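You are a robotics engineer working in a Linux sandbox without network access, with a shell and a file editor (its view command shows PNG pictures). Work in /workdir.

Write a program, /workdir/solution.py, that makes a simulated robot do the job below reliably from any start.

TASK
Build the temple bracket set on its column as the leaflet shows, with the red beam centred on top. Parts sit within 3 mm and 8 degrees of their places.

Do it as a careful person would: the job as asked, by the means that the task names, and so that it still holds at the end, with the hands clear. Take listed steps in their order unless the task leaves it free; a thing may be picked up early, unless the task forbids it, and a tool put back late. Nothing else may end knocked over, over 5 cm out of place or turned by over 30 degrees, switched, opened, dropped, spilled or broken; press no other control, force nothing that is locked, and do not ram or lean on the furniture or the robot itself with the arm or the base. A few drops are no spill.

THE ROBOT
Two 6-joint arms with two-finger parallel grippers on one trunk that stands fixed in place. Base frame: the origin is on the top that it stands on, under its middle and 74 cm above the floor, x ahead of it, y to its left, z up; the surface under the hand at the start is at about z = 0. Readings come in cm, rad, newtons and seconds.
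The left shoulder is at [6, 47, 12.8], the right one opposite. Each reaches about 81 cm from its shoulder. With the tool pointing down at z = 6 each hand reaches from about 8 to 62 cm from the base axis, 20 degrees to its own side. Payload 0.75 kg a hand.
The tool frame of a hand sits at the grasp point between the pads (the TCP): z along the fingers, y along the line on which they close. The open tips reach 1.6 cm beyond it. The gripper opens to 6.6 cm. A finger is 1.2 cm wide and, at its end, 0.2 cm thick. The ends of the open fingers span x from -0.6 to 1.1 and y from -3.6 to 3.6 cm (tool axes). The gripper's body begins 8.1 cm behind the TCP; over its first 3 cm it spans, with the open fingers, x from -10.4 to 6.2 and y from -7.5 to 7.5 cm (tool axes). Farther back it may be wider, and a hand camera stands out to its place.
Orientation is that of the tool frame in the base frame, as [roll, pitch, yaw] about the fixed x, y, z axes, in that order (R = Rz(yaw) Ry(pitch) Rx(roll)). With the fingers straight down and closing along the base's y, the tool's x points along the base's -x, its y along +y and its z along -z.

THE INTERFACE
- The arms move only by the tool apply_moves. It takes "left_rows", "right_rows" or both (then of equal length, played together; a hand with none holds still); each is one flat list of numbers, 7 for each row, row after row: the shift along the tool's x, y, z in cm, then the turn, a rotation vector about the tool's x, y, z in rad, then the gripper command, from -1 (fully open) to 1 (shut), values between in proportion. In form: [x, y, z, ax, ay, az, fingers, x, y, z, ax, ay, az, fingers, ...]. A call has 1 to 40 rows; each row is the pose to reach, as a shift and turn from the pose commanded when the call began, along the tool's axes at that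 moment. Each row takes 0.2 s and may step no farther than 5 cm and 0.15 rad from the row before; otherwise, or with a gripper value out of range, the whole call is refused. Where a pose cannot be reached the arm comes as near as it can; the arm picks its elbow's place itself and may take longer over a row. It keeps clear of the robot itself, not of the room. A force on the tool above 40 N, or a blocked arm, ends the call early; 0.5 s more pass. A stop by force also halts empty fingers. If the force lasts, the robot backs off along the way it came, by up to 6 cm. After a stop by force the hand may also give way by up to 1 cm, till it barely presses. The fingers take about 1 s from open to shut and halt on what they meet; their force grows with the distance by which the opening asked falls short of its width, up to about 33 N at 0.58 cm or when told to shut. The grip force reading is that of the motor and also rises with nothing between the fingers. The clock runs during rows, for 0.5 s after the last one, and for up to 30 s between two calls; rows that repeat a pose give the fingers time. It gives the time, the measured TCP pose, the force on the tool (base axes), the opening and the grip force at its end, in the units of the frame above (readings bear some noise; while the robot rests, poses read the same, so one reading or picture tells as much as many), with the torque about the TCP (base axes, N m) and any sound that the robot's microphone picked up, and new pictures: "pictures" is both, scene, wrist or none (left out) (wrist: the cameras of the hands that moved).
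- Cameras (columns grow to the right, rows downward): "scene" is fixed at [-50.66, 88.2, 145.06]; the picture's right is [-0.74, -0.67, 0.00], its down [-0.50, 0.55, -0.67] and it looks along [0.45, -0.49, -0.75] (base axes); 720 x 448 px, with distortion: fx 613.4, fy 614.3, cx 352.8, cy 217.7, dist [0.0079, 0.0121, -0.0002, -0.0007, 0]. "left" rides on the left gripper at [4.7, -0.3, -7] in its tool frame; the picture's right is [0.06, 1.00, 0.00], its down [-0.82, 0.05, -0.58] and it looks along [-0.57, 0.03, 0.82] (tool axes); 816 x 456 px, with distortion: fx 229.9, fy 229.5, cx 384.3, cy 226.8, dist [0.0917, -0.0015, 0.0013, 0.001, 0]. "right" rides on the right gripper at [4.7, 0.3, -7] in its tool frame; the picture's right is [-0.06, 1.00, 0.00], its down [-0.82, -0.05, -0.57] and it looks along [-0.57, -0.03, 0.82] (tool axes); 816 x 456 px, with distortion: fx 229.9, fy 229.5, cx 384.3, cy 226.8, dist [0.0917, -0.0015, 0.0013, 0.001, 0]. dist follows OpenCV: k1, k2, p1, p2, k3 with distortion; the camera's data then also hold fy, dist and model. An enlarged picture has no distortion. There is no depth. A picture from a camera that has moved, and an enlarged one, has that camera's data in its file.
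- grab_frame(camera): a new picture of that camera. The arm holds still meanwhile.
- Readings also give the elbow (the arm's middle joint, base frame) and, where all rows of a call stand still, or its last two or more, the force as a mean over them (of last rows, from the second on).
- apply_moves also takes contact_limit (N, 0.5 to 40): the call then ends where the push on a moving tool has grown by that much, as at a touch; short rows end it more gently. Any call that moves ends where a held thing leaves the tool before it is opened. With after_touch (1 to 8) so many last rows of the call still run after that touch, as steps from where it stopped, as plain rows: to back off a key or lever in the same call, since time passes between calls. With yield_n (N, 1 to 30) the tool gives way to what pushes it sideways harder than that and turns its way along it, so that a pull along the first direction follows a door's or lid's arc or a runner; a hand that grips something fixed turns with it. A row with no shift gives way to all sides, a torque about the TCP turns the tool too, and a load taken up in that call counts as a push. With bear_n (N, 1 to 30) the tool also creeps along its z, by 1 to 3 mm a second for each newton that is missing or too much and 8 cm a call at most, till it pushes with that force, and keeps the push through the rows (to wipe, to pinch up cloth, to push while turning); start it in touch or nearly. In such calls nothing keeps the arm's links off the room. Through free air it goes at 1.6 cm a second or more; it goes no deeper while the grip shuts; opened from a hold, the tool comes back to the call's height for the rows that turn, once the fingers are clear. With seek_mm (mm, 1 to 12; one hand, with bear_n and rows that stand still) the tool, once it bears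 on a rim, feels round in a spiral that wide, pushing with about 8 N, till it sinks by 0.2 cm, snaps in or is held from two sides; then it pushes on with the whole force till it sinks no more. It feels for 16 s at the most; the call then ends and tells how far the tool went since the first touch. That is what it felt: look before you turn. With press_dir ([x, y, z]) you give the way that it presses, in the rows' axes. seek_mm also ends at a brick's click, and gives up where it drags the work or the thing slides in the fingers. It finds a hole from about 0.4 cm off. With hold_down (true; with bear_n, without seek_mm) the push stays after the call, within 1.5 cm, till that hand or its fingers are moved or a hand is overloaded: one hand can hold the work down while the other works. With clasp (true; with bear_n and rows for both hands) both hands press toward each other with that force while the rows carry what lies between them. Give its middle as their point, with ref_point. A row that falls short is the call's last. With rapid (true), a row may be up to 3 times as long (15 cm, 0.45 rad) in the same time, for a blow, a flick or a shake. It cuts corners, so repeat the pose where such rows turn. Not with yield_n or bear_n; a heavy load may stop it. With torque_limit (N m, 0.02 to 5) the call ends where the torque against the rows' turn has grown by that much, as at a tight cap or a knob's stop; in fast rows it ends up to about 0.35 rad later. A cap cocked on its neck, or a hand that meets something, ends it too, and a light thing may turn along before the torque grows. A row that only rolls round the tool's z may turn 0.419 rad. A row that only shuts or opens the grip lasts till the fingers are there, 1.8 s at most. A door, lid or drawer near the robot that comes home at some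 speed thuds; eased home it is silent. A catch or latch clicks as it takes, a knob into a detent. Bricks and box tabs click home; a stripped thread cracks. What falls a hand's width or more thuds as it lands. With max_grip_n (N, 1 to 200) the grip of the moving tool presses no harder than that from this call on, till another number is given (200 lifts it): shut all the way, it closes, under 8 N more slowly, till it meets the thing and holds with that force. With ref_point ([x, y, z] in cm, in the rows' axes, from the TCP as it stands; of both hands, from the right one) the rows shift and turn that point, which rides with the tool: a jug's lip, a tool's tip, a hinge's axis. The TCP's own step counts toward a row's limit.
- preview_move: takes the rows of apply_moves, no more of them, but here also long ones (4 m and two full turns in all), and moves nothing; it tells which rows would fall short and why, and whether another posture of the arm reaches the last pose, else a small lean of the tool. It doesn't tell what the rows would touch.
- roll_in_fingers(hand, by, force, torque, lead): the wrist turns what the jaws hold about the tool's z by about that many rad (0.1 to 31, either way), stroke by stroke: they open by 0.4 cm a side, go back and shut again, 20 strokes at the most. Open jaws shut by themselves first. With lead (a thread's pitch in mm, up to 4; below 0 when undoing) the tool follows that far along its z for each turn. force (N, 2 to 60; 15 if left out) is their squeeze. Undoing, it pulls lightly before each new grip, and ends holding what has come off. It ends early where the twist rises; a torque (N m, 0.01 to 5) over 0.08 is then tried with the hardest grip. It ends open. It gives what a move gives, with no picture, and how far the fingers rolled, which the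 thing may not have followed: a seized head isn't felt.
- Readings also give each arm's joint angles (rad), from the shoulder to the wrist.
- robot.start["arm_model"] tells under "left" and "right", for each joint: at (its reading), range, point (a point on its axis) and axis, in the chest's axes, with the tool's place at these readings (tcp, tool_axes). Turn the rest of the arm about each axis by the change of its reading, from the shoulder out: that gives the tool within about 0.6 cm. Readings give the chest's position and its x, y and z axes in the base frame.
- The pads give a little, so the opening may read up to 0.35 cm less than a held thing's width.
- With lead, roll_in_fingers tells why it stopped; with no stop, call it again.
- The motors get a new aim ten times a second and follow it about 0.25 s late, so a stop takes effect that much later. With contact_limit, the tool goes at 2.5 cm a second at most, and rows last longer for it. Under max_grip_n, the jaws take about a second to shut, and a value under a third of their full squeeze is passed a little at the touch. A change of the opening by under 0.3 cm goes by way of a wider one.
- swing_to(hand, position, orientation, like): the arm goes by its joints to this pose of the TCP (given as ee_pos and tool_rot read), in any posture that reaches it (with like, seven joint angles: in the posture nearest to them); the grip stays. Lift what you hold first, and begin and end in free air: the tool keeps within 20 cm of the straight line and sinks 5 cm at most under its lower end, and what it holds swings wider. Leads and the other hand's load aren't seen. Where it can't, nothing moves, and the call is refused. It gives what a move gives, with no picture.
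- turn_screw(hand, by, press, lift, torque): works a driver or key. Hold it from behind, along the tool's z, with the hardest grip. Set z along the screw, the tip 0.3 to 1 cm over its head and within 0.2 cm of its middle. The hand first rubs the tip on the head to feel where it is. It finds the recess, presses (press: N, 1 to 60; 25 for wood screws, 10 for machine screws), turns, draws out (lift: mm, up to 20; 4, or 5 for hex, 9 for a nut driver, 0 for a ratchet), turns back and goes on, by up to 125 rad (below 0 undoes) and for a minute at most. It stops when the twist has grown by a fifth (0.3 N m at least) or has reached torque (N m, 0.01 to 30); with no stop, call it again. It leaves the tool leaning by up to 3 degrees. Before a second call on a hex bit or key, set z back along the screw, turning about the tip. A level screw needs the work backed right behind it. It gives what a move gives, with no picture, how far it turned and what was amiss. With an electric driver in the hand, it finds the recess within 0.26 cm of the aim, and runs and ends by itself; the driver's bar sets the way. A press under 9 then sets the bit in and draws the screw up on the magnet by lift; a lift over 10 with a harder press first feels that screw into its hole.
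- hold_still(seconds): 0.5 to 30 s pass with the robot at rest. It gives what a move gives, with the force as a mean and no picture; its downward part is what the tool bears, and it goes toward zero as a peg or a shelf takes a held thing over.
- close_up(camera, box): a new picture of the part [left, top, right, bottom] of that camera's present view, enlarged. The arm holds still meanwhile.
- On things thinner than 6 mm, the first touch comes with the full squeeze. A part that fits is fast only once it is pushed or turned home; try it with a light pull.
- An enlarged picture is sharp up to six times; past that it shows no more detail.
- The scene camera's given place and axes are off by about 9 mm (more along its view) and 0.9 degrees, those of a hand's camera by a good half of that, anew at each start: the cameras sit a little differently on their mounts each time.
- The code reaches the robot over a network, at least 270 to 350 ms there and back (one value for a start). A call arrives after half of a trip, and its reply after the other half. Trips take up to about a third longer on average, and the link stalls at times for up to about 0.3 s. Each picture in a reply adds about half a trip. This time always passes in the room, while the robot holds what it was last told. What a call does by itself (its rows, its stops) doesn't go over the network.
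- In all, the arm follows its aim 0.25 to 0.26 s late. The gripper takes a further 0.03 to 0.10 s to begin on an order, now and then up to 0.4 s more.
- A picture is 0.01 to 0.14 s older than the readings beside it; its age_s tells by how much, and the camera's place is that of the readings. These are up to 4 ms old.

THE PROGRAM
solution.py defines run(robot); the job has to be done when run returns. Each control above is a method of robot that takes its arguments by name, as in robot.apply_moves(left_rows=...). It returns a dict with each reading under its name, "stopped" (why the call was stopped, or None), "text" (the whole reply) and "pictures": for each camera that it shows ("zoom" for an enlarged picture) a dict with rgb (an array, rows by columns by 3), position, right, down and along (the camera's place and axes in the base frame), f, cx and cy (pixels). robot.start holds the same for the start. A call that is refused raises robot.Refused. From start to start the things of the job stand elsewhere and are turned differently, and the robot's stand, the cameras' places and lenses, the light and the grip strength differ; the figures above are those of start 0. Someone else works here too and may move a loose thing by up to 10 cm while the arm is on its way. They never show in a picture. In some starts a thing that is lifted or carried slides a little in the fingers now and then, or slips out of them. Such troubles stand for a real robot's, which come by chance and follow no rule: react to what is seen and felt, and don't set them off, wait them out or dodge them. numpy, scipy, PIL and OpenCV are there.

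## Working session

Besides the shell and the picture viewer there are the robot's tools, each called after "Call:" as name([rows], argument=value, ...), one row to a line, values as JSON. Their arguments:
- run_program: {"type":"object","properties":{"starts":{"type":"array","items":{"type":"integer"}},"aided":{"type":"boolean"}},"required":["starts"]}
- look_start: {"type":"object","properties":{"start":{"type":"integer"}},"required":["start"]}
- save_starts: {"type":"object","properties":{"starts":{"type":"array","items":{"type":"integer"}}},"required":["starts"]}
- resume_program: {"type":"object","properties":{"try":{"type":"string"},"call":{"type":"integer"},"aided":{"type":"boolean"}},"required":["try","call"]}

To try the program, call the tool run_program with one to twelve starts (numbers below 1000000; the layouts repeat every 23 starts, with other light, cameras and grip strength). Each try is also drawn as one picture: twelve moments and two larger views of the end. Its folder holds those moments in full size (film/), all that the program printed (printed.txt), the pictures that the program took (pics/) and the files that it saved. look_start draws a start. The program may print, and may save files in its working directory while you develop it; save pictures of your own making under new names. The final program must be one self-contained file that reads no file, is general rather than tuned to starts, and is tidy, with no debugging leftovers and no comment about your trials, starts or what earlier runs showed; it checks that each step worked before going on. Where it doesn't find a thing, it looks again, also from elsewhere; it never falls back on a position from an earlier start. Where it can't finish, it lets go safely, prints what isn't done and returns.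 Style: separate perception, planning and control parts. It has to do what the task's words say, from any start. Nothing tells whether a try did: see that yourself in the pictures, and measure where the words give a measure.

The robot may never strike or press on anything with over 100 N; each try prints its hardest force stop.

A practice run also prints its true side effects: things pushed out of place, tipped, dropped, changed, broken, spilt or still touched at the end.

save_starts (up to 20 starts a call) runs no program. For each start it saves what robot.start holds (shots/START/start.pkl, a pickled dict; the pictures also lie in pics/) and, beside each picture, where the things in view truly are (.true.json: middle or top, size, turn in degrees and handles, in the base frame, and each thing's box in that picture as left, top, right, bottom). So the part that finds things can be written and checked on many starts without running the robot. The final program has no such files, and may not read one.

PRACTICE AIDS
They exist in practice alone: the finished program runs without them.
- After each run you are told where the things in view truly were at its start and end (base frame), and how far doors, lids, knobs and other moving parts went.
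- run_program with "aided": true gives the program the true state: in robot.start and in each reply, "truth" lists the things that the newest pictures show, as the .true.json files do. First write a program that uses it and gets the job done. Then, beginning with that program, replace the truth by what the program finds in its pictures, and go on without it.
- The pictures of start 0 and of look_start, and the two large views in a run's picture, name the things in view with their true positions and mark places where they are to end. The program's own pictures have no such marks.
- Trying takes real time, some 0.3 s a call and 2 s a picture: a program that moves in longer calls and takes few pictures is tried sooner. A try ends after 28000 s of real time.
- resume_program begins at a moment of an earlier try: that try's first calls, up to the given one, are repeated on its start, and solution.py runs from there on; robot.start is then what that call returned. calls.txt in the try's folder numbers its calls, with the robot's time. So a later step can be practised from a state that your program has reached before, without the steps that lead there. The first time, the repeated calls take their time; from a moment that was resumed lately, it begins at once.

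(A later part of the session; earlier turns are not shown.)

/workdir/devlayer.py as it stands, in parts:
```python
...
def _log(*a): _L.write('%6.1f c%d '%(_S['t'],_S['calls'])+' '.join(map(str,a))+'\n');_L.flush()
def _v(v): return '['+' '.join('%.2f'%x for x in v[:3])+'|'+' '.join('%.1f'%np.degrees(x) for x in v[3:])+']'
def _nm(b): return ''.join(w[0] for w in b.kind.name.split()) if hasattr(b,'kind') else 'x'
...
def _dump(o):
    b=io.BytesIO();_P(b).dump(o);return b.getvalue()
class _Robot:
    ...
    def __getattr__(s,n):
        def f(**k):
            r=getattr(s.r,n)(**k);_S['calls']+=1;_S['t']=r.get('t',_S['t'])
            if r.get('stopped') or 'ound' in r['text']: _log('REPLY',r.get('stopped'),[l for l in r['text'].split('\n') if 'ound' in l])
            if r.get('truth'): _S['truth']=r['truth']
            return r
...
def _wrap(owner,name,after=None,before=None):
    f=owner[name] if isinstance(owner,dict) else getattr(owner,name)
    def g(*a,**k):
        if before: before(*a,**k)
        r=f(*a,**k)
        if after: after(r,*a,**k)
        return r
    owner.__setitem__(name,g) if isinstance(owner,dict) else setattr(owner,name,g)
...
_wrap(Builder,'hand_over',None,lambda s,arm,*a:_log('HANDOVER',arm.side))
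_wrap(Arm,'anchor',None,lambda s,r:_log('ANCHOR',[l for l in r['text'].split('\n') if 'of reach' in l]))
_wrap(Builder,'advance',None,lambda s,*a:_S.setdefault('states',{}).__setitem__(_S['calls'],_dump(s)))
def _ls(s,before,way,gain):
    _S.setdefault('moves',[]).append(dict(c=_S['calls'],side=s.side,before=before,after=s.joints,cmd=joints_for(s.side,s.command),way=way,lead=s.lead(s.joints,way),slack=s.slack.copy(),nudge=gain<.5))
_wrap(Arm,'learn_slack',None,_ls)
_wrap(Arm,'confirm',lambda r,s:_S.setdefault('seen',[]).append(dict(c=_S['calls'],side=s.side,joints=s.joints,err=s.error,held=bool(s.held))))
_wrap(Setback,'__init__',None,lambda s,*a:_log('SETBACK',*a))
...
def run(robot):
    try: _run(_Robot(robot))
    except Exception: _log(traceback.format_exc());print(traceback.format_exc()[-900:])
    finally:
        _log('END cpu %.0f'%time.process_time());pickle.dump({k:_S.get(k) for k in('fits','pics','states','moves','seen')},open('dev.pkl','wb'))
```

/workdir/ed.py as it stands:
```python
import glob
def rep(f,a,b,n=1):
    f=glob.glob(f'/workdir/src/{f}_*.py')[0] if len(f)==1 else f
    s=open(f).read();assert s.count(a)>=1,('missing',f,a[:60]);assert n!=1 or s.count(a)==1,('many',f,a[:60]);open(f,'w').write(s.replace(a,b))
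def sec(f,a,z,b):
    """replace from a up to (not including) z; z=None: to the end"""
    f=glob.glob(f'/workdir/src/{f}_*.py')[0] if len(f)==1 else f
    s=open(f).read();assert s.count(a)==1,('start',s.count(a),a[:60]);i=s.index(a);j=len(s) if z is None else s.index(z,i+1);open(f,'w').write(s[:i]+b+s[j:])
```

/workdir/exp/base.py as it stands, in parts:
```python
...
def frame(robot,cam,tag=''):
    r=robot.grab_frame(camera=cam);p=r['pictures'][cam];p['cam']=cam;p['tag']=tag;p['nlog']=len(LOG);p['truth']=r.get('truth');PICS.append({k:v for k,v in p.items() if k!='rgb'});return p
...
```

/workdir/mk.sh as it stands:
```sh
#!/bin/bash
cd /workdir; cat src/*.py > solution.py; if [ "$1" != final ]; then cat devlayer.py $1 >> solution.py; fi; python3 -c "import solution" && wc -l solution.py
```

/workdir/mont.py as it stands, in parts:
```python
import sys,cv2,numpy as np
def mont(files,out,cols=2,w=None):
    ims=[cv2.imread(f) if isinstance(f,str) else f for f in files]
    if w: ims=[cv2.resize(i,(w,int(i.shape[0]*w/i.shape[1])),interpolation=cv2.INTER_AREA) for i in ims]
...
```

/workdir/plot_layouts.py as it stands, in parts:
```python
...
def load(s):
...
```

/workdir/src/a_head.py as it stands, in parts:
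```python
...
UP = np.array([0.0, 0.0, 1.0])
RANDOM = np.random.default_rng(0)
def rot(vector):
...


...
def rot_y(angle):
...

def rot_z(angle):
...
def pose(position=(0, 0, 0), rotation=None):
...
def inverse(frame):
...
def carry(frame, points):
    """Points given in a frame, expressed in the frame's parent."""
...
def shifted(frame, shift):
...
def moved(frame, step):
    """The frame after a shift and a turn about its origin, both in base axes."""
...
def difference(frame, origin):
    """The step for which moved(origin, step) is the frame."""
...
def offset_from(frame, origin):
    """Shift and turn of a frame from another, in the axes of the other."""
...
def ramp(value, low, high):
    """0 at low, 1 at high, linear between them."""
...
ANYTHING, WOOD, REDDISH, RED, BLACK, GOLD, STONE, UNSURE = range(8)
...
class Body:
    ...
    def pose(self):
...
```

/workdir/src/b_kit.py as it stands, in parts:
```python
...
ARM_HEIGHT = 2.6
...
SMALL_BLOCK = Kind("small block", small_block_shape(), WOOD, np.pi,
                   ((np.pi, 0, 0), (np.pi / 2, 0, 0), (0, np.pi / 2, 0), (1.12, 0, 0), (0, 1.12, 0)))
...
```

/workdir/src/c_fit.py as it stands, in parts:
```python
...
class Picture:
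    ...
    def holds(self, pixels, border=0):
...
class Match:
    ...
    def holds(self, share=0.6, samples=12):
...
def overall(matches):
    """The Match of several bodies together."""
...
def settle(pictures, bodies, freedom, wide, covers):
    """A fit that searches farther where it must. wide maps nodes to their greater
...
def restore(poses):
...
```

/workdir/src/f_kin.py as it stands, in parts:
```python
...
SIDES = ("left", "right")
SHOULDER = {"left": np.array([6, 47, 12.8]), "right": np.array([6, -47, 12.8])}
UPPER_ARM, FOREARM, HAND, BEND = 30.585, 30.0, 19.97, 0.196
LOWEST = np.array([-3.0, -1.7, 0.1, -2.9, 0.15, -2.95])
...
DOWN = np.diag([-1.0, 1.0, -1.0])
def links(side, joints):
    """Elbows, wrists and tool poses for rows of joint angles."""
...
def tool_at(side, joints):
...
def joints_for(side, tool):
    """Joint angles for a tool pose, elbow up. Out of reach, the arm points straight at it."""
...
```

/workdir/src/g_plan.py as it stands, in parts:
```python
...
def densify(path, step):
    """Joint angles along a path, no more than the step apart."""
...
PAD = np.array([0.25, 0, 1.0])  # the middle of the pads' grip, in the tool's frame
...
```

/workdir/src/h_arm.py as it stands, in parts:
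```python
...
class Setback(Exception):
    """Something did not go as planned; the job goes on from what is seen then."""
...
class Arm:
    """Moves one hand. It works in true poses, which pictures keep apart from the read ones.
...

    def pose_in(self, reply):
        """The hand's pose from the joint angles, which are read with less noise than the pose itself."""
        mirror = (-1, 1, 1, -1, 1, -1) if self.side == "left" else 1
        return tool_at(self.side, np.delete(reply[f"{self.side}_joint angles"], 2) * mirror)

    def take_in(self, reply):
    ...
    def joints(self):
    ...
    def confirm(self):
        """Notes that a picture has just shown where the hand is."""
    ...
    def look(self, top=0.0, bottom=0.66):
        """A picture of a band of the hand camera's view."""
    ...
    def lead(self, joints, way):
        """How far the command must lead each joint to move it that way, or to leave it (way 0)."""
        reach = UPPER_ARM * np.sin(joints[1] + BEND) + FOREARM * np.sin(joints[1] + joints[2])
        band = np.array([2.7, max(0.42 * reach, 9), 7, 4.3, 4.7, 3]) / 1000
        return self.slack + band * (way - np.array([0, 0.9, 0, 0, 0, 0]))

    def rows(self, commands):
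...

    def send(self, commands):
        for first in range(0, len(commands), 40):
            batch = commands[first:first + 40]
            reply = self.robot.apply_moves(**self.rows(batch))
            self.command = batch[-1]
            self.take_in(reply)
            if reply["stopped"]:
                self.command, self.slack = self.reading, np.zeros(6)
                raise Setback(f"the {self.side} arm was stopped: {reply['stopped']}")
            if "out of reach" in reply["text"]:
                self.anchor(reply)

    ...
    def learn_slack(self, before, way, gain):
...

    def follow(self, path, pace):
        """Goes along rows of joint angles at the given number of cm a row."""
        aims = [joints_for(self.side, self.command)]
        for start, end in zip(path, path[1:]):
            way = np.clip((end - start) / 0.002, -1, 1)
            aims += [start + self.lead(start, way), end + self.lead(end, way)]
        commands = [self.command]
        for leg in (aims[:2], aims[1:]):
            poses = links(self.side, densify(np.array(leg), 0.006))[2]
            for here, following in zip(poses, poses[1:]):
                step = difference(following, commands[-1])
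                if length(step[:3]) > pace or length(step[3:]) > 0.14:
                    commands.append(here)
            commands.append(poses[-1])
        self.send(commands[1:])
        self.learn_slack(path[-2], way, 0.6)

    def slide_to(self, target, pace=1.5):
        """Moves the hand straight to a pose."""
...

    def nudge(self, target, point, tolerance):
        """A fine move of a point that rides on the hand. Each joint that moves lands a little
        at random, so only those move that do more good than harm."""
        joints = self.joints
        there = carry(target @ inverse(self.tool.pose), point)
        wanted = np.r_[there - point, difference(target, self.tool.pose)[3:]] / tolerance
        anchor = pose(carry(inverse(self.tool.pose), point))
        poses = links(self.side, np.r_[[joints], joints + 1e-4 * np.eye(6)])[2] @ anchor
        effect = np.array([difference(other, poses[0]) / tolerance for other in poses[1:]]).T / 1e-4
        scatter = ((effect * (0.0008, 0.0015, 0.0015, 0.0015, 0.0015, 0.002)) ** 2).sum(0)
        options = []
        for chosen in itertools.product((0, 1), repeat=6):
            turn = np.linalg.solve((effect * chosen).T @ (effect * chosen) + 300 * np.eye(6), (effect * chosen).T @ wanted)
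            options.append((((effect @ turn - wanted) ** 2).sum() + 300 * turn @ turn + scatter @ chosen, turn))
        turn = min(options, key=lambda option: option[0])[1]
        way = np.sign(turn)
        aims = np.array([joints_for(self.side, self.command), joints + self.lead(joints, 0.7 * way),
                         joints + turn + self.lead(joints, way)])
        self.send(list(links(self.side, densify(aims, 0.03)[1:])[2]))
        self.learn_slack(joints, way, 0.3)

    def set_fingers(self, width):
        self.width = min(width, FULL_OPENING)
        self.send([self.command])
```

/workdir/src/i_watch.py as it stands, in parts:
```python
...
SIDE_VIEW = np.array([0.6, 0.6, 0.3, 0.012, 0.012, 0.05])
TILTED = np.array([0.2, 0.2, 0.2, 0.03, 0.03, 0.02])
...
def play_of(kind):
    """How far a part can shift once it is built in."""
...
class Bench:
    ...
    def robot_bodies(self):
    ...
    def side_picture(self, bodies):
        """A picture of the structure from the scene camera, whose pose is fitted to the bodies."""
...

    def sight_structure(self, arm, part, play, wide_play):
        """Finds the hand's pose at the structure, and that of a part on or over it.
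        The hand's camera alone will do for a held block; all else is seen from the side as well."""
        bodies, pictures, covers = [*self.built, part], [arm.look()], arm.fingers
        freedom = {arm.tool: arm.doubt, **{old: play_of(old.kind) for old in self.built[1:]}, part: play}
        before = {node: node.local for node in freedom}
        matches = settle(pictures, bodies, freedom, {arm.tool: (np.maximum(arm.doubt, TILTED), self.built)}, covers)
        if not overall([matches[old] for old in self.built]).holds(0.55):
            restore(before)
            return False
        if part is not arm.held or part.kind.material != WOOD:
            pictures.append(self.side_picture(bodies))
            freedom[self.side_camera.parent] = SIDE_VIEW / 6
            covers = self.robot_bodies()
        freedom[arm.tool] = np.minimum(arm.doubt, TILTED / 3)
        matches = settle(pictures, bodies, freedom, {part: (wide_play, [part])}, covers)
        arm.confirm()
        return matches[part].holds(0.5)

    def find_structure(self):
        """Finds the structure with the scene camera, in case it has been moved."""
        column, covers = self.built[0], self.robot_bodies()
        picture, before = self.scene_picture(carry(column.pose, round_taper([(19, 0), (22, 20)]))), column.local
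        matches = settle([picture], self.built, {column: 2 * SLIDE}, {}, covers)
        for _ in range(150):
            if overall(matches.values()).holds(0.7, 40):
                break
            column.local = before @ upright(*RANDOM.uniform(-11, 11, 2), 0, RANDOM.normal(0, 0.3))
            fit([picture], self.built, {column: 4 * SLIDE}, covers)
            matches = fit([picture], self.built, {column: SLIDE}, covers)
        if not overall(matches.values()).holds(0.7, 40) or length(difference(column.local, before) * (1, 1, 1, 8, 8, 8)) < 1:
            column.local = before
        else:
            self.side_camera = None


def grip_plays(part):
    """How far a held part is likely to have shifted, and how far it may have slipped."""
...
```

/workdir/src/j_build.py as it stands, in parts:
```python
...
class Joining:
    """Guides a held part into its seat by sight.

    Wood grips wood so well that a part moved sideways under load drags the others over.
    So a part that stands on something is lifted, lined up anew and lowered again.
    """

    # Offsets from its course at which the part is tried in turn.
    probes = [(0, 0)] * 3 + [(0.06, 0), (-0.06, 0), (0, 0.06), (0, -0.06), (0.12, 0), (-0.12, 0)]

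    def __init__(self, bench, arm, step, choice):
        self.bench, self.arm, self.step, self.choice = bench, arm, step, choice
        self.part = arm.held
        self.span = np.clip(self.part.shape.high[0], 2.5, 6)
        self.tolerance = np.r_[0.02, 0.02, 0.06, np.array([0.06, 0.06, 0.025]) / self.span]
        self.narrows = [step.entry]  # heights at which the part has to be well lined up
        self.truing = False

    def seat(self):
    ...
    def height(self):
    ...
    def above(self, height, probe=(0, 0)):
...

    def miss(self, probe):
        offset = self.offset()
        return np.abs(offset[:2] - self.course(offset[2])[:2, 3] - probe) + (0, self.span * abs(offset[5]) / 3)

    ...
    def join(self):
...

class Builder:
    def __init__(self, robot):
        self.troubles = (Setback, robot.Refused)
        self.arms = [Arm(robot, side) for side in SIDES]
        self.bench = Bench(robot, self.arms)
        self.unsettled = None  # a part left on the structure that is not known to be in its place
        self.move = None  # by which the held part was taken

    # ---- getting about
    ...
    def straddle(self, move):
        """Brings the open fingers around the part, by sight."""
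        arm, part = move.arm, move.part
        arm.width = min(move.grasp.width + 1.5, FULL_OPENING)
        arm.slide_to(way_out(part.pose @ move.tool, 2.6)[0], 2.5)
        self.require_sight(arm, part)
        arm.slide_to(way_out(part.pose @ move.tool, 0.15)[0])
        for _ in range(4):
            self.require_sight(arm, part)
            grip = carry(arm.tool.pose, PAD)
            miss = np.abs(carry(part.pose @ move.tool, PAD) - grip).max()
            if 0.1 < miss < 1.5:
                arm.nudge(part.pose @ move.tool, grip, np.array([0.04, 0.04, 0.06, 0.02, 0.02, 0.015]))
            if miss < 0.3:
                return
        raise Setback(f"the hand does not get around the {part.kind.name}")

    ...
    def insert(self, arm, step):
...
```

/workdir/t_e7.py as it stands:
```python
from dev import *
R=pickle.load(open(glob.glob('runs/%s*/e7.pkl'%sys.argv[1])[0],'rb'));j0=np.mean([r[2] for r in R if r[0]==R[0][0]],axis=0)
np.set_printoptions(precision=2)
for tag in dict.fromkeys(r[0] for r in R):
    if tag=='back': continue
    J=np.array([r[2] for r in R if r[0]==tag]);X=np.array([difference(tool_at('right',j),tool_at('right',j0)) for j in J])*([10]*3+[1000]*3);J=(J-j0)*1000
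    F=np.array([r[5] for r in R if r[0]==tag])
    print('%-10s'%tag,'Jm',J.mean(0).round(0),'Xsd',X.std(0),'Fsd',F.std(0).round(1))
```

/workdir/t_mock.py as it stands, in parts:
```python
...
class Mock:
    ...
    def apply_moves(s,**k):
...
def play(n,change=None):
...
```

Call:
run_program(starts=[3])

```text
start 3: the program ran to its end; ended at 240 s after 225 calls; force stops 0; side effects: none; picture: runs/022_start3/film.png
truly, at the start (base frame, cm): stone-footed column middle [37.1, -4.9, 4.5], turned -86.0 degrees; large bearing block middle [23.6, -7.8, 1.8], turned -108.0 degrees; short reddish arm middle [15.9, 20.3, 1.6], turned -40.0 degrees; short black arm middle [17.0, 0.7, 1.6], turned -164.0 degrees; long reddish arm middle [37.0, 24.1, 1.6], turned 103.0 degrees; long black arm middle [48.1, -2.1, 1.6], turned -99.0 degrees; small bearing block middle [34.1, -29.3, 1.2], turned -25.0 degrees; small bearing block middle [41.6, -15.9, 1.2], turned -8.0 degrees; small bearing block middle [34.2, -23.6, 1.2], turned 174.0 degrees; small bearing block middle [21.3, -45.5, 1.2], turned -70.0 degrees; small bearing block middle [21.5, -20.4, 1.2], turned 118.0 degrees; small bearing block middle [31.3, -15.9, 1.2], turned -93.0 degrees; small bearing block middle [42.4, -47.9, 1.2], turned -99.0 degrees; eave beam middle [48.5, -32.7, 1.2], turned -92.0 degrees; lattice panel middle [39.8, 49.2, 6.5], turned 0.0 degrees; plain panel middle [39.8, 44.8, 6.5], turned 0.0 degrees
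truly, at the end (base frame, cm): stone-footed column middle [37.1, -4.9, 4.5], turned -86.0 degrees; large bearing block middle [23.6, -7.8, 1.8], turned -108.0 degrees; short reddish arm middle [15.9, 20.3, 1.6], turned -40.0 degrees; short black arm middle [17.0, 0.7, 1.6], turned -164.0 degrees; long reddish arm middle [37.0, 24.1, 1.6], turned 103.0 degrees; long black arm middle [48.1, -2.1, 1.6], turned -99.0 degrees; small bearing block middle [34.1, -29.3, 1.2], turned -25.0 degrees; small bearing block middle [41.6, -15.9, 1.2], turned -8.0 degrees; small bearing block middle [34.2, -23.6, 1.2], turned 174.0 degrees; small bearing block middle [21.3, -45.5, 1.2], turned -70.0 degrees; small bearing block middle [21.5, -20.4, 1.2], turned 118.0 degrees; small bearing block middle [31.3, -15.9, 1.2], turned -93.0 degrees; small bearing block middle [42.4, -47.9, 1.2], turned -99.0 degrees; eave beam middle [48.5, -32.7, 1.2], turned -92.0 degrees; lattice panel middle [39.8, 49.2, 6.5], turned 0.0 degrees; plain panel middle [39.8, 44.8, 6.5], turned 0.0 degrees
```

```bash
cd /workdir; python3 t_e7.py 022; cat > t_e9.py <<'E'
from dev import *
R=pickle.load(open(glob.glob('runs/%s*/e7.pkl'%sys.argv[1])[0],'rb'))
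np.set_printoptions(precision=0)
print(R[3][8][:200],'...',R[3][8][-200:],R[3][7]-R[2][7],R[-1][7]-R[-2][7])
for r in R[:4]+R[40:44]+R[80:88]: print(r[0],(r[1]-r[2])*1000,np.array(r[5]))
q0=R[-1][1]
for j in (2,4,1,0):
    print(j,' '.join('%.0f:%.0f'%((r[1]-q0)[j]*1000,(r[2]-q0)[j]*1000) for r in R if r[0]=='st%d'%j))
    print('   others',np.ptp([(r[2]-q0)*1000 for r in R if r[0]=='st%d'%j],axis=0))
E
python3 t_e9.py 022
```

```text
swing      Jm [16. 10. 16. 24. 17. 23.] Xsd [0.38 0.29 0.28 1.86 1.55 2.35] Fsd [0.5 0.4 0.5]
swing2     Jm [16. 12. 18. 23. 16. 22.] Xsd [0.19 0.31 0.66 1.55 1.18 3.13] Fsd [0.5 0.7 0.4]
sh+        Jm [17. 33. 23. 21. 17. 22.] Xsd [0.25 0.23 0.76 1.74 1.61 0.1 ] Fsd [0.7 1.1 0.8]
sh-        Jm [17.  0. 21. 20. 18. 22.] Xsd [0.23 0.29 0.82 1.68 2.14 0.1 ] Fsd [0.7 0.7 1. ]
st2        Jm [18.  6. 22. 19. 18. 22.] Xsd [1.03 1.45 2.27 5.85 6.3  0.98] Fsd [1.8 2.1 1.9]
st4        Jm [19. 10. 22. 20. 19. 20.] Xsd [1.17 1.24 0.67 6.51 3.92 0.97] Fsd [1.7 1.6 1.6]
st1        Jm [17. 18. 21. 21. 18. 20.] Xsd [ 0.9   1.01  6.7  11.08 10.34  0.39] Fsd [2.1 2.2 1.4]
st0        Jm [19.  3. 24. 20. 17. 21.] Xsd [0.98 0.78 1.   1.58 1.22 2.51] Fsd [1.  1.1 0.9]
t: 7.7
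left_ee_pos: [39.59, 47.02, 20.45]
left_tool_rot: [-3.142, -0.01, 3.138]
left_contact_force: [-0.4, 0.3, 0.3]
left_moment: [0.01, -0.08, 0.0]
left_opening: 6.6
left_grasp_force: 0.1
left_joint  ... right_joint angles: [0.831, 0.309, 0.0, 1.183, 0.003, 1.635, 0.332]
right_elbow: [16.0, -36.1, 39.59]
chest position: [0.0, -0.0, 12.78]
chest axes: [[1.0, 0.0, 0.0], [0.0, 1.0, 0.0], [0.0, 0.0, 1.0]] 1.1000000000000005 1.0
back [ -4. -43. -11.  -3. -12.  -1.] [-1.  1. -2.]
swing [ 5. -5.  5.  2.  3.  6.] [-0.  0.  1.]
back [ -2. -39. -16.  -3.  -5.   1.] [ 0.  0. -1.]
swing [ 5. -2. -2.  1.  9.  4.] [1. 0. 1.]
back [ -3. -35. -10.  -4.  -8.  -0.] [-1.  0. -2.]
swing2 [ 3. -5. -1.  2.  7.  3.] [0. 0. 2.]
back [ -5. -35. -12.   0.  -8.  -0.] [-1.  0. -2.]
swing2 [ 3. -5. -1.  4.  5.  1.] [ 0. -0.  1.]
sh+ [ 0. -3. -5. -0.  2.  0.] [-1. -1. -0.]
sh- [  0. -40.  -3.  -0.   0.   0.] [3. 4. 1.]
sh+ [ 0. -2. -5. -0. -0.  0.] [ 0. -0.  1.]
sh- [  0. -40.  -3.   1.   0.   0.] [4. 3. 1.]
sh+ [ 0. -3. -5.  1.  0.  0.] [-2. -2. -1.]
sh- [  0. -42.  -5.   0.  -2.   0.] [2. 3. 0.]
sh+ [ 0.  0. -5. -2.  0. -0.] [-1.  0.  1.]
sh- [  0. -38.  -5.  -0.   0.   0.] [3. 4. 2.]
2 2:7 4:9 6:10 8:10 10:10 12:10 14:16 16:17 18:19 16:19 14:19 12:17 10:16 8:16 6:10 4:10 2:10 0:9 -2:9 -4:7 -6:5 -8:2 -10:-2 -12:-4 -14:-5 -16:-5 -18:-5 -16:-7 -14:-7 -12:-7 -10:-5 -8:-2 -6:-2 -4:-2 -2:-2 0:-2
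   others [ 2. 11. 26.  2.  7.  0.]
4 2:3 4:2 6:9 8:10 10:10 12:10 14:10 12:10 10:10 8:10 6:10 4:7 2:7 0:3 -2:3 -4:3 -6:2 -8:0 -10:-0 -12:-2 -14:-14 -12:-12 -10:-12 -8:-12 -6:-11 -4:-11 -2:-0 0:-0
   others [ 2.  2.  7.  5. 24.  2.]
1 4:16 8:16 12:17 16:17 20:26 24:28 28:30 32:38 36:40 32:40 28:40 24:40 20:40 16:40 12:40 8:40 4:40 0:40 -4:38 -8:33 -12:30 -16:26 -20:24 -24:17 -28:9 -32:9 -36:7 -32:3 -28:3 -24:3 -20:2 -16:2 -12:2 -8:3 -4:3 0:3
   others [ 2. 38.  4.  3.  7.  0.]
0 1:2 2:2 3:2 4:2 5:2 6:4 7:4 6:4 5:4 4:4 3:4 2:4 1:4 0:4 -1:2 -2:2 -3:2 -4:-0 -5:-1 -6:-1 -7:-1 -6:-1 -5:-3 -4:-3 -3:-3 -2:-3 -1:-3 0:-1
   others [7. 5. 4. 1. 2. 4.]
```

```bash
cd /workdir; cat > exp/e10.py <<'E'

def run(robot):
    R=[];rng=np.random.default_rng(1)
    for side,P in (('right',pose((36,-14,22),rot_z(.5)@DOWN)),('right',pose((40,-4,20),rot_z(.9)@rot_y(-.35)@rot_z(1)@DOWN))):
        arm=Arm(robot,side) if not R else arm
        arm.follow(np.array([arm.joints,joints_for(side,P)]),3);arm.slack[:]=0
        def sw(q):
            T=tool_at(side,q);arm.command=T
            arm.take_in(robot.swing_to(hand=side,position=T[:3,3].tolist(),orientation=Rotation.from_matrix(T[:3,:3]).as_euler('xyz').tolist(),like=np.insert(q,2,0).tolist()))
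        send=arm.send
        d=np.array([.03,.06,.04,.04,.04,.04]);q=joints_for(side,P)
        for i in range(8):
            sw(q-d);sw(q);R.append(('swing',q,arm.joints));send([tool_at(side,q+d*s) for s in (.2,.4,.6)]);R.append(('rows after',q+d*.6,arm.joints))
            sw(q+d);sw(q);R.append(('swing-',q,arm.joints));send([tool_at(side,q+d*s) for s in (.2,.5,.8,1.1)]);R.append(('rows after-',q+d*1.1,arm.joints))
        arm.send=lambda c:sw(joints_for(side,c[-1]))
        tol=np.r_[0.02,0.02,0.06,np.array([0.06,0.06,0.025])/2.5]
        def nd(tag,T):
            b=arm.joints;arm.nudge(T,carry(arm.tool.pose,(0,0,2.5)),tol)
            R.append((tag,difference(arm.tool.pose@pose((0,0,2.5)),T@pose((0,0,2.5))),b,arm.joints,joints_for(side,arm.command),_S['moves'][-1]))
        for i in range(25):
            T=moved(P,np.r_[rng.normal(0,.12,3),rng.normal(0,.005,3)])
            nd('lift',T);nd('line1',T);nd('line2',T);nd('stroke',shifted(T,-.7*UP));nd('stroke2',shifted(T,-1.1*UP))
        arm.send=send
    pickle.dump(R,open('e7.pkl','wb'))
E
./mk.sh exp/e10.py; cat > t_e10.py <<'E'
from dev import *
for f in sorted(glob.glob('runs/%s*/e7.pkl'%sys.argv[1])):
  A=pickle.load(open(f,'rb'))
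  for R in (A[:len(A)//2],A[len(A)//2:]):
    for tag in dict.fromkeys(r[0] for r in R):
        S=[r for r in R if r[0]==tag]
        if len(S[0])==3: X=np.array([r[1]-r[2] for r in S])*1000;print('%-11s'%tag,X.mean(0).round(0),X.std(0).round(1))
        else: X=np.array([r[1] for r in S])*([10]*3+[1000]*3);print('%-8s'%tag,X.mean(0)[:3],X.std(0))
    print(R[-1][5]['slack']*1000)
E
```

```text
2265 solution.py
```

Call:
run_program(starts=[3])

```text
start 3: the program ran to its end; ended at 394 s after 348 calls; force stops 0; side effects: none; picture: runs/023_start3/film.png
truly, at the start (base frame, cm): stone-footed column middle [37.1, -4.9, 4.5], turned -86.0 degrees; large bearing block middle [23.6, -7.8, 1.8], turned -108.0 degrees; short reddish arm middle [15.9, 20.3, 1.6], turned -40.0 degrees; short black arm middle [17.0, 0.7, 1.6], turned -164.0 degrees; long reddish arm middle [37.0, 24.1, 1.6], turned 103.0 degrees; long black arm middle [48.1, -2.1, 1.6], turned -99.0 degrees; small bearing block middle [34.1, -29.3, 1.2], turned -25.0 degrees; small bearing block middle [41.6, -15.9, 1.2], turned -8.0 degrees; small bearing block middle [34.2, -23.6, 1.2], turned 174.0 degrees; small bearing block middle [21.3, -45.5, 1.2], turned -70.0 degrees; small bearing block middle [21.5, -20.4, 1.2], turned 118.0 degrees; small bearing block middle [31.3, -15.9, 1.2], turned -93.0 degrees; small bearing block middle [42.4, -47.9, 1.2], turned -99.0 degrees; eave beam middle [48.5, -32.7, 1.2], turned -92.0 degrees; lattice panel middle [39.8, 49.2, 6.5], turned 0.0 degrees; plain panel middle [39.8, 44.8, 6.5], turned 0.0 degrees
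truly, at the end (base frame, cm): stone-footed column middle [37.1, -4.9, 4.5], turned -86.0 degrees; large bearing block middle [23.6, -7.8, 1.8], turned -108.0 degrees; short reddish arm middle [15.9, 20.3, 1.6], turned -40.0 degrees; short black arm middle [17.0, 0.7, 1.6], turned -164.0 degrees; long reddish arm middle [37.0, 24.1, 1.6], turned 103.0 degrees; long black arm middle [48.1, -2.1, 1.6], turned -99.0 degrees; small bearing block middle [34.1, -29.3, 1.2], turned -25.0 degrees; small bearing block middle [41.6, -15.9, 1.2], turned -8.0 degrees; small bearing block middle [34.2, -23.6, 1.2], turned 174.0 degrees; small bearing block middle [21.3, -45.5, 1.2], turned -70.0 degrees; small bearing block middle [21.5, -20.4, 1.2], turned 118.0 degrees; small bearing block middle [31.3, -15.9, 1.2], turned -93.0 degrees; small bearing block middle [42.4, -47.9, 1.2], turned -99.0 degrees; eave beam middle [48.5, -32.7, 1.2], turned -92.0 degrees; lattice panel middle [39.8, 49.2, 6.5], turned 0.0 degrees; plain panel middle [39.8, 44.8, 6.5], turned 0.0 degrees
```

```bash
cd /workdir; python3 t_e10.py 023
```

```text
swing       [ 3. -2. -0.  4.  7.  5.] [1.  1.9 2.6 1.4 2.4 2. ]
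rows after  [ 3. -3. -1.  5.  5.  3.] [1.4 2.5 4.7 1.4 3.3 1.5]
swing-      [ -4. -42. -13.  -2.  -8.  -3.] [1.  1.1 2.4 0.9 2.2 1.7]
rows after- [ 2. -4.  1.  3.  4.  4.] [2.5 3.4 3.6 0.9 2.7 3.9]
lift     [-0.23 -0.06  0.4 ] [ 0.61  0.83  0.95 10.63  8.68  2.7 ]
line1    [0.1  0.01 0.85] [0.59 0.56 1.2  9.19 7.1  2.55]
line2    [-0.02 -0.04  0.04] [0.47 0.58 0.97 8.78 7.47 2.17]
stroke   [-0.15 -0.06 -0.11] [0.55 0.64 1.03 8.87 7.75 1.85]
stroke2  [-0.1  -0.04 -0.78] [0.47 0.55 1.27 8.84 7.56 1.88]
[-0.5  -5.5  -5.8   2.12 -0.9   0.3 ]
swing       [ 3. -5.  1.  3.  4.  5.] [0.7 2.4 3.7 1.2 2.5 2.3]
rows after  [ 3. -6.  1.  5.  3.  3.] [1.7 3.  4.3 1.3 3.1 4.6]
swing-      [ -3. -46. -13.  -2.  -8.  -3.] [1.  2.  3.6 1.3 3.9 1.8]
rows after- [ 3. -6.  3.  5.  2.  4.] [2.3 4.  6.6 1.7 5.  3.1]
lift     [ 0.16 -0.29 -0.13] [1.01 1.19 1.51 9.45 8.04 1.99]
line1    [0.08 0.13 0.57] [0.66 0.71 1.75 9.76 8.34 2.12]
line2    [ 0.09 -0.05  0.2 ] [0.48 0.49 1.26 6.87 6.   1.64]
stroke   [-0.23  0.03  0.05] [0.65 0.49 1.5  9.58 7.68 1.03]
stroke2  [-0.02 -0.05 -0.19] [0.5  0.56 1.47 8.23 7.49 1.02]
[ -0.34  -7.1  -11.21   1.64  -0.74   0.36]
```

```bash
cd /workdir; cat > /tmp/e.py <<'E'
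from ed import *
rep('h','''    def pose_in(self, reply):
        """The hand's pose from the joint angles, which are read with less noise than the pose itself."""
        mirror = (-1, 1, 1, -1, 1, -1) if self.side == "left" else 1
        return tool_at(self.side, np.delete(reply[f"{self.side}_joint angles"], 2) * mirror)
''','''    def pose_in(self, reply):
        """The hand's pose from the joint angles, which are read with less noise than the pose itself."""
        return tool_at(self.side, np.delete(reply[f"{self.side}_joint angles"], 2) * JOINT_SIGNS[self.side])
''')
rep('f','''UPPER_ARM, FOREARM''','''JOINT_SIGNS = {"left": np.array([-1, 1, 1, -1, 1, -1]), "right": np.ones(6)}
UPPER_ARM, FOREARM''')
rep('h','np.array([0, 0.9, 0, 0, 0, 0])','np.array([0, 1.15, 0.9, 0, 0, 0])')
sec('h','    def send(self, commands):','    def follow(','''    def conclude(self, reply, command):
        self.command = command
        self.take_in(reply)
        if reply["stopped"]:
            self.command = self.reading
            raise Setback(f"the {self.side} arm was stopped: {reply['stopped']}")

    def send(self, commands):
        for first in range(0, len(commands), 40):
            batch = commands[first:first + 40]
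            reply = self.robot.apply_moves(**self.rows(batch))
            self.conclude(reply, batch[-1])
            if "out of reach" in reply["text"]:  # the commanded pose is then unknown
                self.swing(self.joints + self.lead(self.joints, 0))

    def swing(self, joints):
        aim = tool_at(self.side, joints)
        self.conclude(self.robot.swing_to(hand=self.side, position=aim[:3, 3].tolist(),
                                          orientation=Rotation.from_matrix(aim[:3, :3]).as_euler("xyz").tolist(),
                                          like=np.insert(joints * JOINT_SIGNS[self.side], 2, 0).tolist()), aim)

    def turn_joints(self, turn):
        """A move of a few millimetres. Going by the joints lands far more exactly than rows do."""
        before, way = self.joints, np.sign(turn)
        aim = before + turn + self.lead(before, way)
        try:
            self.swing(aim)
        except self.robot.Refused:
            return self.send(list(links(self.side, densify(np.array([joints_for(self.side, self.command), aim]), 0.03))[2]))
        shortfall = before + turn - self.joints
        followed = ((self.joints - before) * way > 0.002) | (shortfall * way >= 0)
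        self.slack += np.clip(0.2 * shortfall * followed, -0.001, 0.001)

''')
rep('h','''        self.send(commands[1:])
        self.learn_slack(path[-2], way, 0.6)
''','''        self.send(commands[1:])
''')
sec('h','    def nudge(self','    def set_fingers','''    def fine_turn(self, target, point, tolerance):
        """The turn of the joints toward a target, judged at a point in the tool's frame. Each joint
        that moves lands a little at random, so only those move that do more good than harm."""
        poses = links(self.side, self.joints + 1e-4 * np.eye(7, 6, -1))[2] @ pose(point)
        slopes = np.array([difference(other, poses[0]) for other in poses[1:]]).T / 1e-4
        scatter = np.c_[np.linalg.pinv(slopes) * np.repeat([0.025, 0.001], 3), 0.0006 * np.eye(6)]
        wanted = difference(target @ pose(point), self.tool.pose @ pose(point)) / tolerance
        options = []
        for chosen in itertools.product((0, 1), repeat=6):
            effect = slopes * chosen / tolerance[:, None]
            turn = np.linalg.solve(effect.T @ effect + 300 * np.eye(6), effect.T @ wanted)
            options.append((((effect @ turn - wanted) ** 2).sum() + 300 * turn @ turn + ((effect @ scatter) ** 2).sum(), turn))
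        return min(options, key=lambda option: option[0])[1]

    def nudge(self, target, point, tolerance, tries=1):
        for _ in range(tries):
            turn = self.fine_turn(target, point, tolerance)
            if turn.any():
                self.turn_joints(turn)

    def shoulder_turn(self, rise):
        return -rise / ((self.tool.pose[:3, 3] - SHOULDER[self.side]) @ rot_z(self.joints[0])[:, 0])

    def heave(self, rise):
        """Lifts or lowers the hand by the shoulder alone, so that it cannot stray sideways."""
        self.turn_joints(self.shoulder_turn(rise) * np.eye(6)[1])

    def heaved(self, frame, rise):
        """Where a frame that rides on the hand gets to by a heave."""
        turn = rot(rot_z(self.joints[0])[:, 1] * self.shoulder_turn(rise))
        return pose(SHOULDER[self.side], turn) @ shifted(frame, -SHOULDER[self.side])

''')
rep('j','''            grip = carry(arm.tool.pose, PAD)
            miss = np.abs(carry(part.pose @ move.tool, PAD) - grip).max()
''','''            miss = np.abs(carry(part.pose @ move.tool, PAD) - carry(arm.tool.pose, PAD)).max()
''')
rep('j','arm.nudge(part.pose @ move.tool, grip, np.array([0.04, 0.04, 0.06, 0.02, 0.02, 0.015]))','arm.nudge(part.pose @ move.tool, PAD, np.array([0.04, 0.04, 0.06, 0.02, 0.02, 0.015]), 2)')
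sec('j','    def miss(self, probe):\n        offset','class Builder','''    def miss(self, level, probe):
        """How far off its course the part would get to a level if the shoulder lowered it now."""
        offset = offset_from(self.arm.heaved(self.part.pose, level - self.height()), self.seat())
        return np.abs(offset[:2] - self.course(level)[:2, 3] - probe) + (0, self.span * abs(offset[5]) / 3)

    def observe(self):
        if not self.bench.sight_structure(self.arm, self.part, *grip_plays(self.part)):
            self.bench.find_structure()
            raise Setback(f"the {self.part.kind.name} and its seat do not show clearly")

    def nudge(self, target, tries=1):
        self.arm.nudge(target, self.part.local[:3, 3], self.tolerance, tries)
        self.observe()

    def line_up(self, level, probe):
        for allowed in np.arange(0.05, 0.13, 0.012):
            self.nudge(self.arm.heaved(self.above(level, probe), 0.35), 4)
            if self.miss(level, probe).max() < allowed and self.height() > level + 0.1:
                break

    def heave_to(self, height):
        way = np.sign(height - self.height())
        for _ in range(3):
            if way * (height - self.height()) > 0.07:
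                self.arm.heave(height - self.height())
        self.observe()

    def dips_past(self, level):
        """Lowers the part past a level. If it stands on something there, it is lifted off again."""
        self.heave_to(level - 0.42)
        if self.height() < level - 0.22:
            return True
        self.heave_to(level + 0.4)
        return False

    def get_past(self, level):
        for probe in self.probes:
            self.line_up(level, probe)
            if self.dips_past(level):
                return
        raise Setback(f"the {self.part.kind.name} does not go in")

    def engage(self):
        self.get_past(self.step.entry)

    def lower(self):
        """Goes down until the part is home or stands on something."""
        before = np.inf
        while 0.28 < self.height() < before - 0.15:
            before = self.height()
            self.nudge(self.above(max(before - 0.55, 0.1)))
        return self.height() < 0.45

    def true_up(self):
        """Brings a seated long part into line with the column; the parts below follow within their play."""
        self.truing = True
        for allowed in np.arange(0.08, 0.15, 0.012):
            along, aside, _, _, _, turn = np.abs(self.offset())
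            if max(1.3 * along, aside + 0.7 * self.part.shape.high[0] * turn) > allowed or self.height() > 0.35:
                self.nudge(self.above(0.15))

    def join(self):
        self.observe()
        self.arm.slide_to(self.above(self.step.entry + 1.1))
        self.observe()
        self.engage()
        for _ in range(4):
            if self.lower():
                return self.true_up() if self.part.kind.material != WOOD else None
            self.get_past(self.height() + 0.05)
        raise Setback(f"the {self.part.kind.name} does not go home")


class Lapping(Joining):
    """Joins a black arm to a reddish one. Their notches fit too closely to meet by sight alone.

    So the black arm first enters the notch below with its full section, which lines the two up.
    Tilted a little, it then slides along until the lower cheek of its own notch catches.
    """

    def __init__(self, *arguments):
        super().__init__(*arguments)
        self.toward_hand = np.sign(carry(inverse(self.part.local), PAD)[0])
        self.notch = np.zeros(2)  # where the reddish arm's notch lies while nothing drags at it

    def course(self, height):
        along = self.toward_hand * np.interp(height, (0.4, 0.95, 1.0, 2.3), (0, -0.06, 0.22, 0.43))
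        drift = self.notch * (ramp(height, 0.4, 0.9), ramp(height, 1.8, 2.3))
        return pose((along + drift[0], drift[1], height), rot_y(0.12 * self.toward_hand * ramp(height, 0.3, 1.0)))

    def miss(self, level, probe):
        return super().miss(level, probe) * (0.5 if level > 2 else 1, 1)

    def observe(self):
        super().observe()
        if self.height() > 1.4:
            self.notch = np.clip(offset_from(self.bench.built[-1].pose, self.seat())[:2], (-0.12, -0.5), (0.12, 0.5))

    def hover(self, height):
        self.nudge(self.above(height + 0.3), 2)
        for allowed in (0.05, 0.06, 0.08):
            for _ in range(6):
                if abs(height - self.height()) > 0.04:
                    self.arm.heave(0.8 * (height - self.height()))
            self.observe()
            if abs(height - self.height()) < allowed:
                break

    def slide_to_cheek(self):
        shift = self.notch[0] - 0.15 * self.toward_hand - self.offset()[0]
        self.arm.nudge(shifted(self.arm.tool.pose, shift * self.seat()[:3, 0]), self.part.local[:3, 3],
                       np.array([0.04, 0.04, 0.02, 0.03, 0.03, 0.015]), 3)

    def engage(self):
        for higher in (0, 0, 0.1, -0.1, 0.05, -0.05, 0.18, -0.18):
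            self.get_past(ARM_HEIGHT - 0.1)
            self.hover(ARM_HEIGHT / 2 + higher)
            self.slide_to_cheek()
            if self.dips_past(ARM_HEIGHT / 2 - 0.1):
                return
            self.heave_to(ARM_HEIGHT + 0.2)
        raise Setback(f"the {self.part.kind.name} does not go in")


''')
rep('j','''        self.narrows = [step.entry]  # heights at which the part has to be well lined up
''','')
rep('j','[(0, 0)] * 3 + [(0.06, 0), (-0.06, 0), (0, 0.06), (0, -0.06), (0.12, 0), (-0.12, 0)]','[(0, 0), (0, 0), (0.16, 0), (-0.16, 0), (0, 0.14), (0, -0.14), (0.3, 0), (-0.3, 0)]')
sec('i','    def sight_structure','    def find_structure','''    def sight_structure(self, arm, part, play, wide_play):
        """Finds the hand's pose at the structure, and that of a part on or over it, from above and from the side."""
        bodies, pictures = [*self.built, part], [arm.look()]
        freedom = {arm.tool: arm.doubt, **{old: play_of(old.kind) for old in self.built[1:]}, part: play}
        before = {node: node.local for node in freedom}
        matches = settle(pictures, bodies, freedom, {arm.tool: (np.maximum(arm.doubt, TILTED), self.built)}, arm.fingers)
        if not overall([matches[old] for old in self.built]).holds(0.55):
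            restore(before)
            return False
        pictures.append(self.side_picture(bodies))
        freedom |= {self.side_camera.parent: SIDE_VIEW / 6, arm.tool: np.minimum(arm.doubt, TILTED / 3)}
        matches = settle(pictures, bodies, freedom, {part: (wide_play, [part])}, self.robot_bodies())
        arm.confirm()
        return matches[part].holds(0.5)

''')
# dev layer
sec('/workdir/devlayer.py',"_wrap(Arm,'anchor'","_wrap(Builder,'advance'","""_wrap(Joining,'dips_past',lambda r,s,l:_log('DIP %.2f'%l,r))
_wrap(Lapping,'slide_to_cheek',lambda r,s:_log('SLID',_v(s.offset())))
""")
sec('/workdir/devlayer.py',"def _ls(","_wrap(Arm,'confirm'","""_wrap(Arm,'turn_joints',lambda r,s,t:_S.setdefault('moves',[]).append(dict(c=_S['calls'],side=s.side,before=_S['jb'],after=s.joints,cmd=joints_for(s.side,s.command),turn=t,way=np.sign(t),slack=s.slack.copy(),held=_nm(s.held))),lambda s,t:_S.__setitem__('jb',s.joints))
_wrap(Bench,'sight_structure',None,lambda s,*a:_S.setdefault('sights',[]).append((_S['calls'],_S['n'],_dump((s,a)))))
""")
rep('/workdir/devlayer.py',"            r=getattr(s.r,n)(**k);_S","""            try: r=getattr(s.r,n)(**k)
            except s.Refused as e: _log('REFUSED',n,e);raise
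            if 'out of reach' in r['text'] and n!='preview_move': _log('ANCHOR')
            _S""")
rep('/workdir/devlayer.py',"'moves','seen')","'moves','seen','sights')")
E
python3 /tmp/e.py 2>&1 || PYTHONPATH=. python3 /tmp/e.py; cat t_mock.py
```

```text
"""control-flow smoke test: belief = truth, dead-band arm"""
from dev import *
ROOMS=pickle.load(open('rooms.pkl','rb'))
class Mock:
    Refused=Refused
    def __init__(s,n):
        s.n=n;s.start=pickle.load(open(f'shots/{n}/start.pkl','rb'));s.r=dict(s.start);s.calls=0
    def apply_moves(s,**k):
        (key,rows),=k.items();side=key[:-5];arm=s.B.arms[SIDES.index(side)];rows=np.reshape(rows,(-1,7));s.calls+=1
        assert len(rows)<=40
        P=[np.eye(4)]+[moved(np.eye(4),r[:6]) for r in rows];q=arm.joints
        for a,b in zip(P,P[1:]):
            d=difference(b,a);assert length(d[:3])<=5 and length(d[3:])<=.15,d
            c=joints_for(side,arm.command@b);q=np.clip(q,c-arm.lead(q,1)+arm.slack,c-arm.lead(q,-1)+arm.slack)
        q=q+RANDOM.normal(0,.0006,6)
        s.r[side+'_joint angles']=np.insert(q*((-1,1,1,-1,1,-1) if side=='left' else 1),2,0)
        w=(1-rows[-1,6])*3.3;s.r[side+'_opening']=w if w>0 else (arm.opening if arm.held else s.width-.05)
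        s.r.update(stopped=None,text='');return s.r
    def preview_move(s,**k): return {'text':'ok'}
def play(n,change=None):
    m=Mock(n);B=m.B=Builder(m);b=B.bench;P=true_parts(n)
    if change: change(P)
    w,_,l=ROOMS[n];w=w.copy();w[1,3]=min(w[1,3],-59)
    b.room=[Body(block((0,30),(-150,150),(-1,150)),w),Body(Shape([Solid([(back,y,z) for back,z in[(0,0),(16,26.5),(19.5,0)] for y in(-22,22)])]),l)]
    def survey(*a,**k): b.loose+=P;P.clear()
    b.survey=survey
    for f in 'measure_room calibrate scan sight sight_held sight_structure find_structure'.split(): setattr(b,f,lambda *a,**k:True)
    close=B.close_on
    def close_on(mv): m.width=mv.grasp.width;close(mv)
    B.close_on=close_on;t=time.process_time();B.build();print(n,'built',len(b.built),'calls',m.calls,'%.0fs'%(time.process_time()-t))
if __name__=='__main__':
    for n in sys.argv[1:]: play(int(n))
```

```bash
cd /workdir; export OMP_NUM_THREADS=1 OPENBLAS_NUM_THREADS=1; cat > /tmp/e.py <<'E'
from ed import *
rep('/workdir/t_mock.py',"    def preview_move","""    def swing_to(s,hand,position,orientation,like):
        arm=s.B.arms[SIDES.index(hand)];s.calls+=1;q=arm.joints
        c=joints_for(hand,moved(pose(position,Rotation.from_euler('xyz',orientation).as_matrix()),RANDOM.normal(0,1,6)*np.repeat([.035,.0015],3)))
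        q=np.clip(q,c-arm.lead(q,1)+arm.slack,c-arm.lead(q,-1)+arm.slack)
        s.r[hand+'_joint angles']=np.insert(q*JOINT_SIGNS[hand],2,0);s.r.update(stopped=None,text='');return s.r
    def preview_move""")
E
python3 /tmp/e.py
cat > exp/blocked.py <<'E'

_eng=Joining.engage
def _engage(s):
    if s.part.kind is SMALL_BLOCK:
        p=[(.3,0),(-.3,0),(0,.3)][len(s.bench.built)%3];_log('DELIBERATE',p)
        s.line_up(.6,p);s.heave_to(.18);s.heave_to(1.0)
    _eng(s)
Joining.engage=_engage
E
./mk.sh; python3 t_mock.py 0 15; ./mk.sh exp/blocked.py
```

```text
2292 solution.py
0 built 14 calls 260 7s
15 built 14 calls 278 9s
2300 solution.py
```

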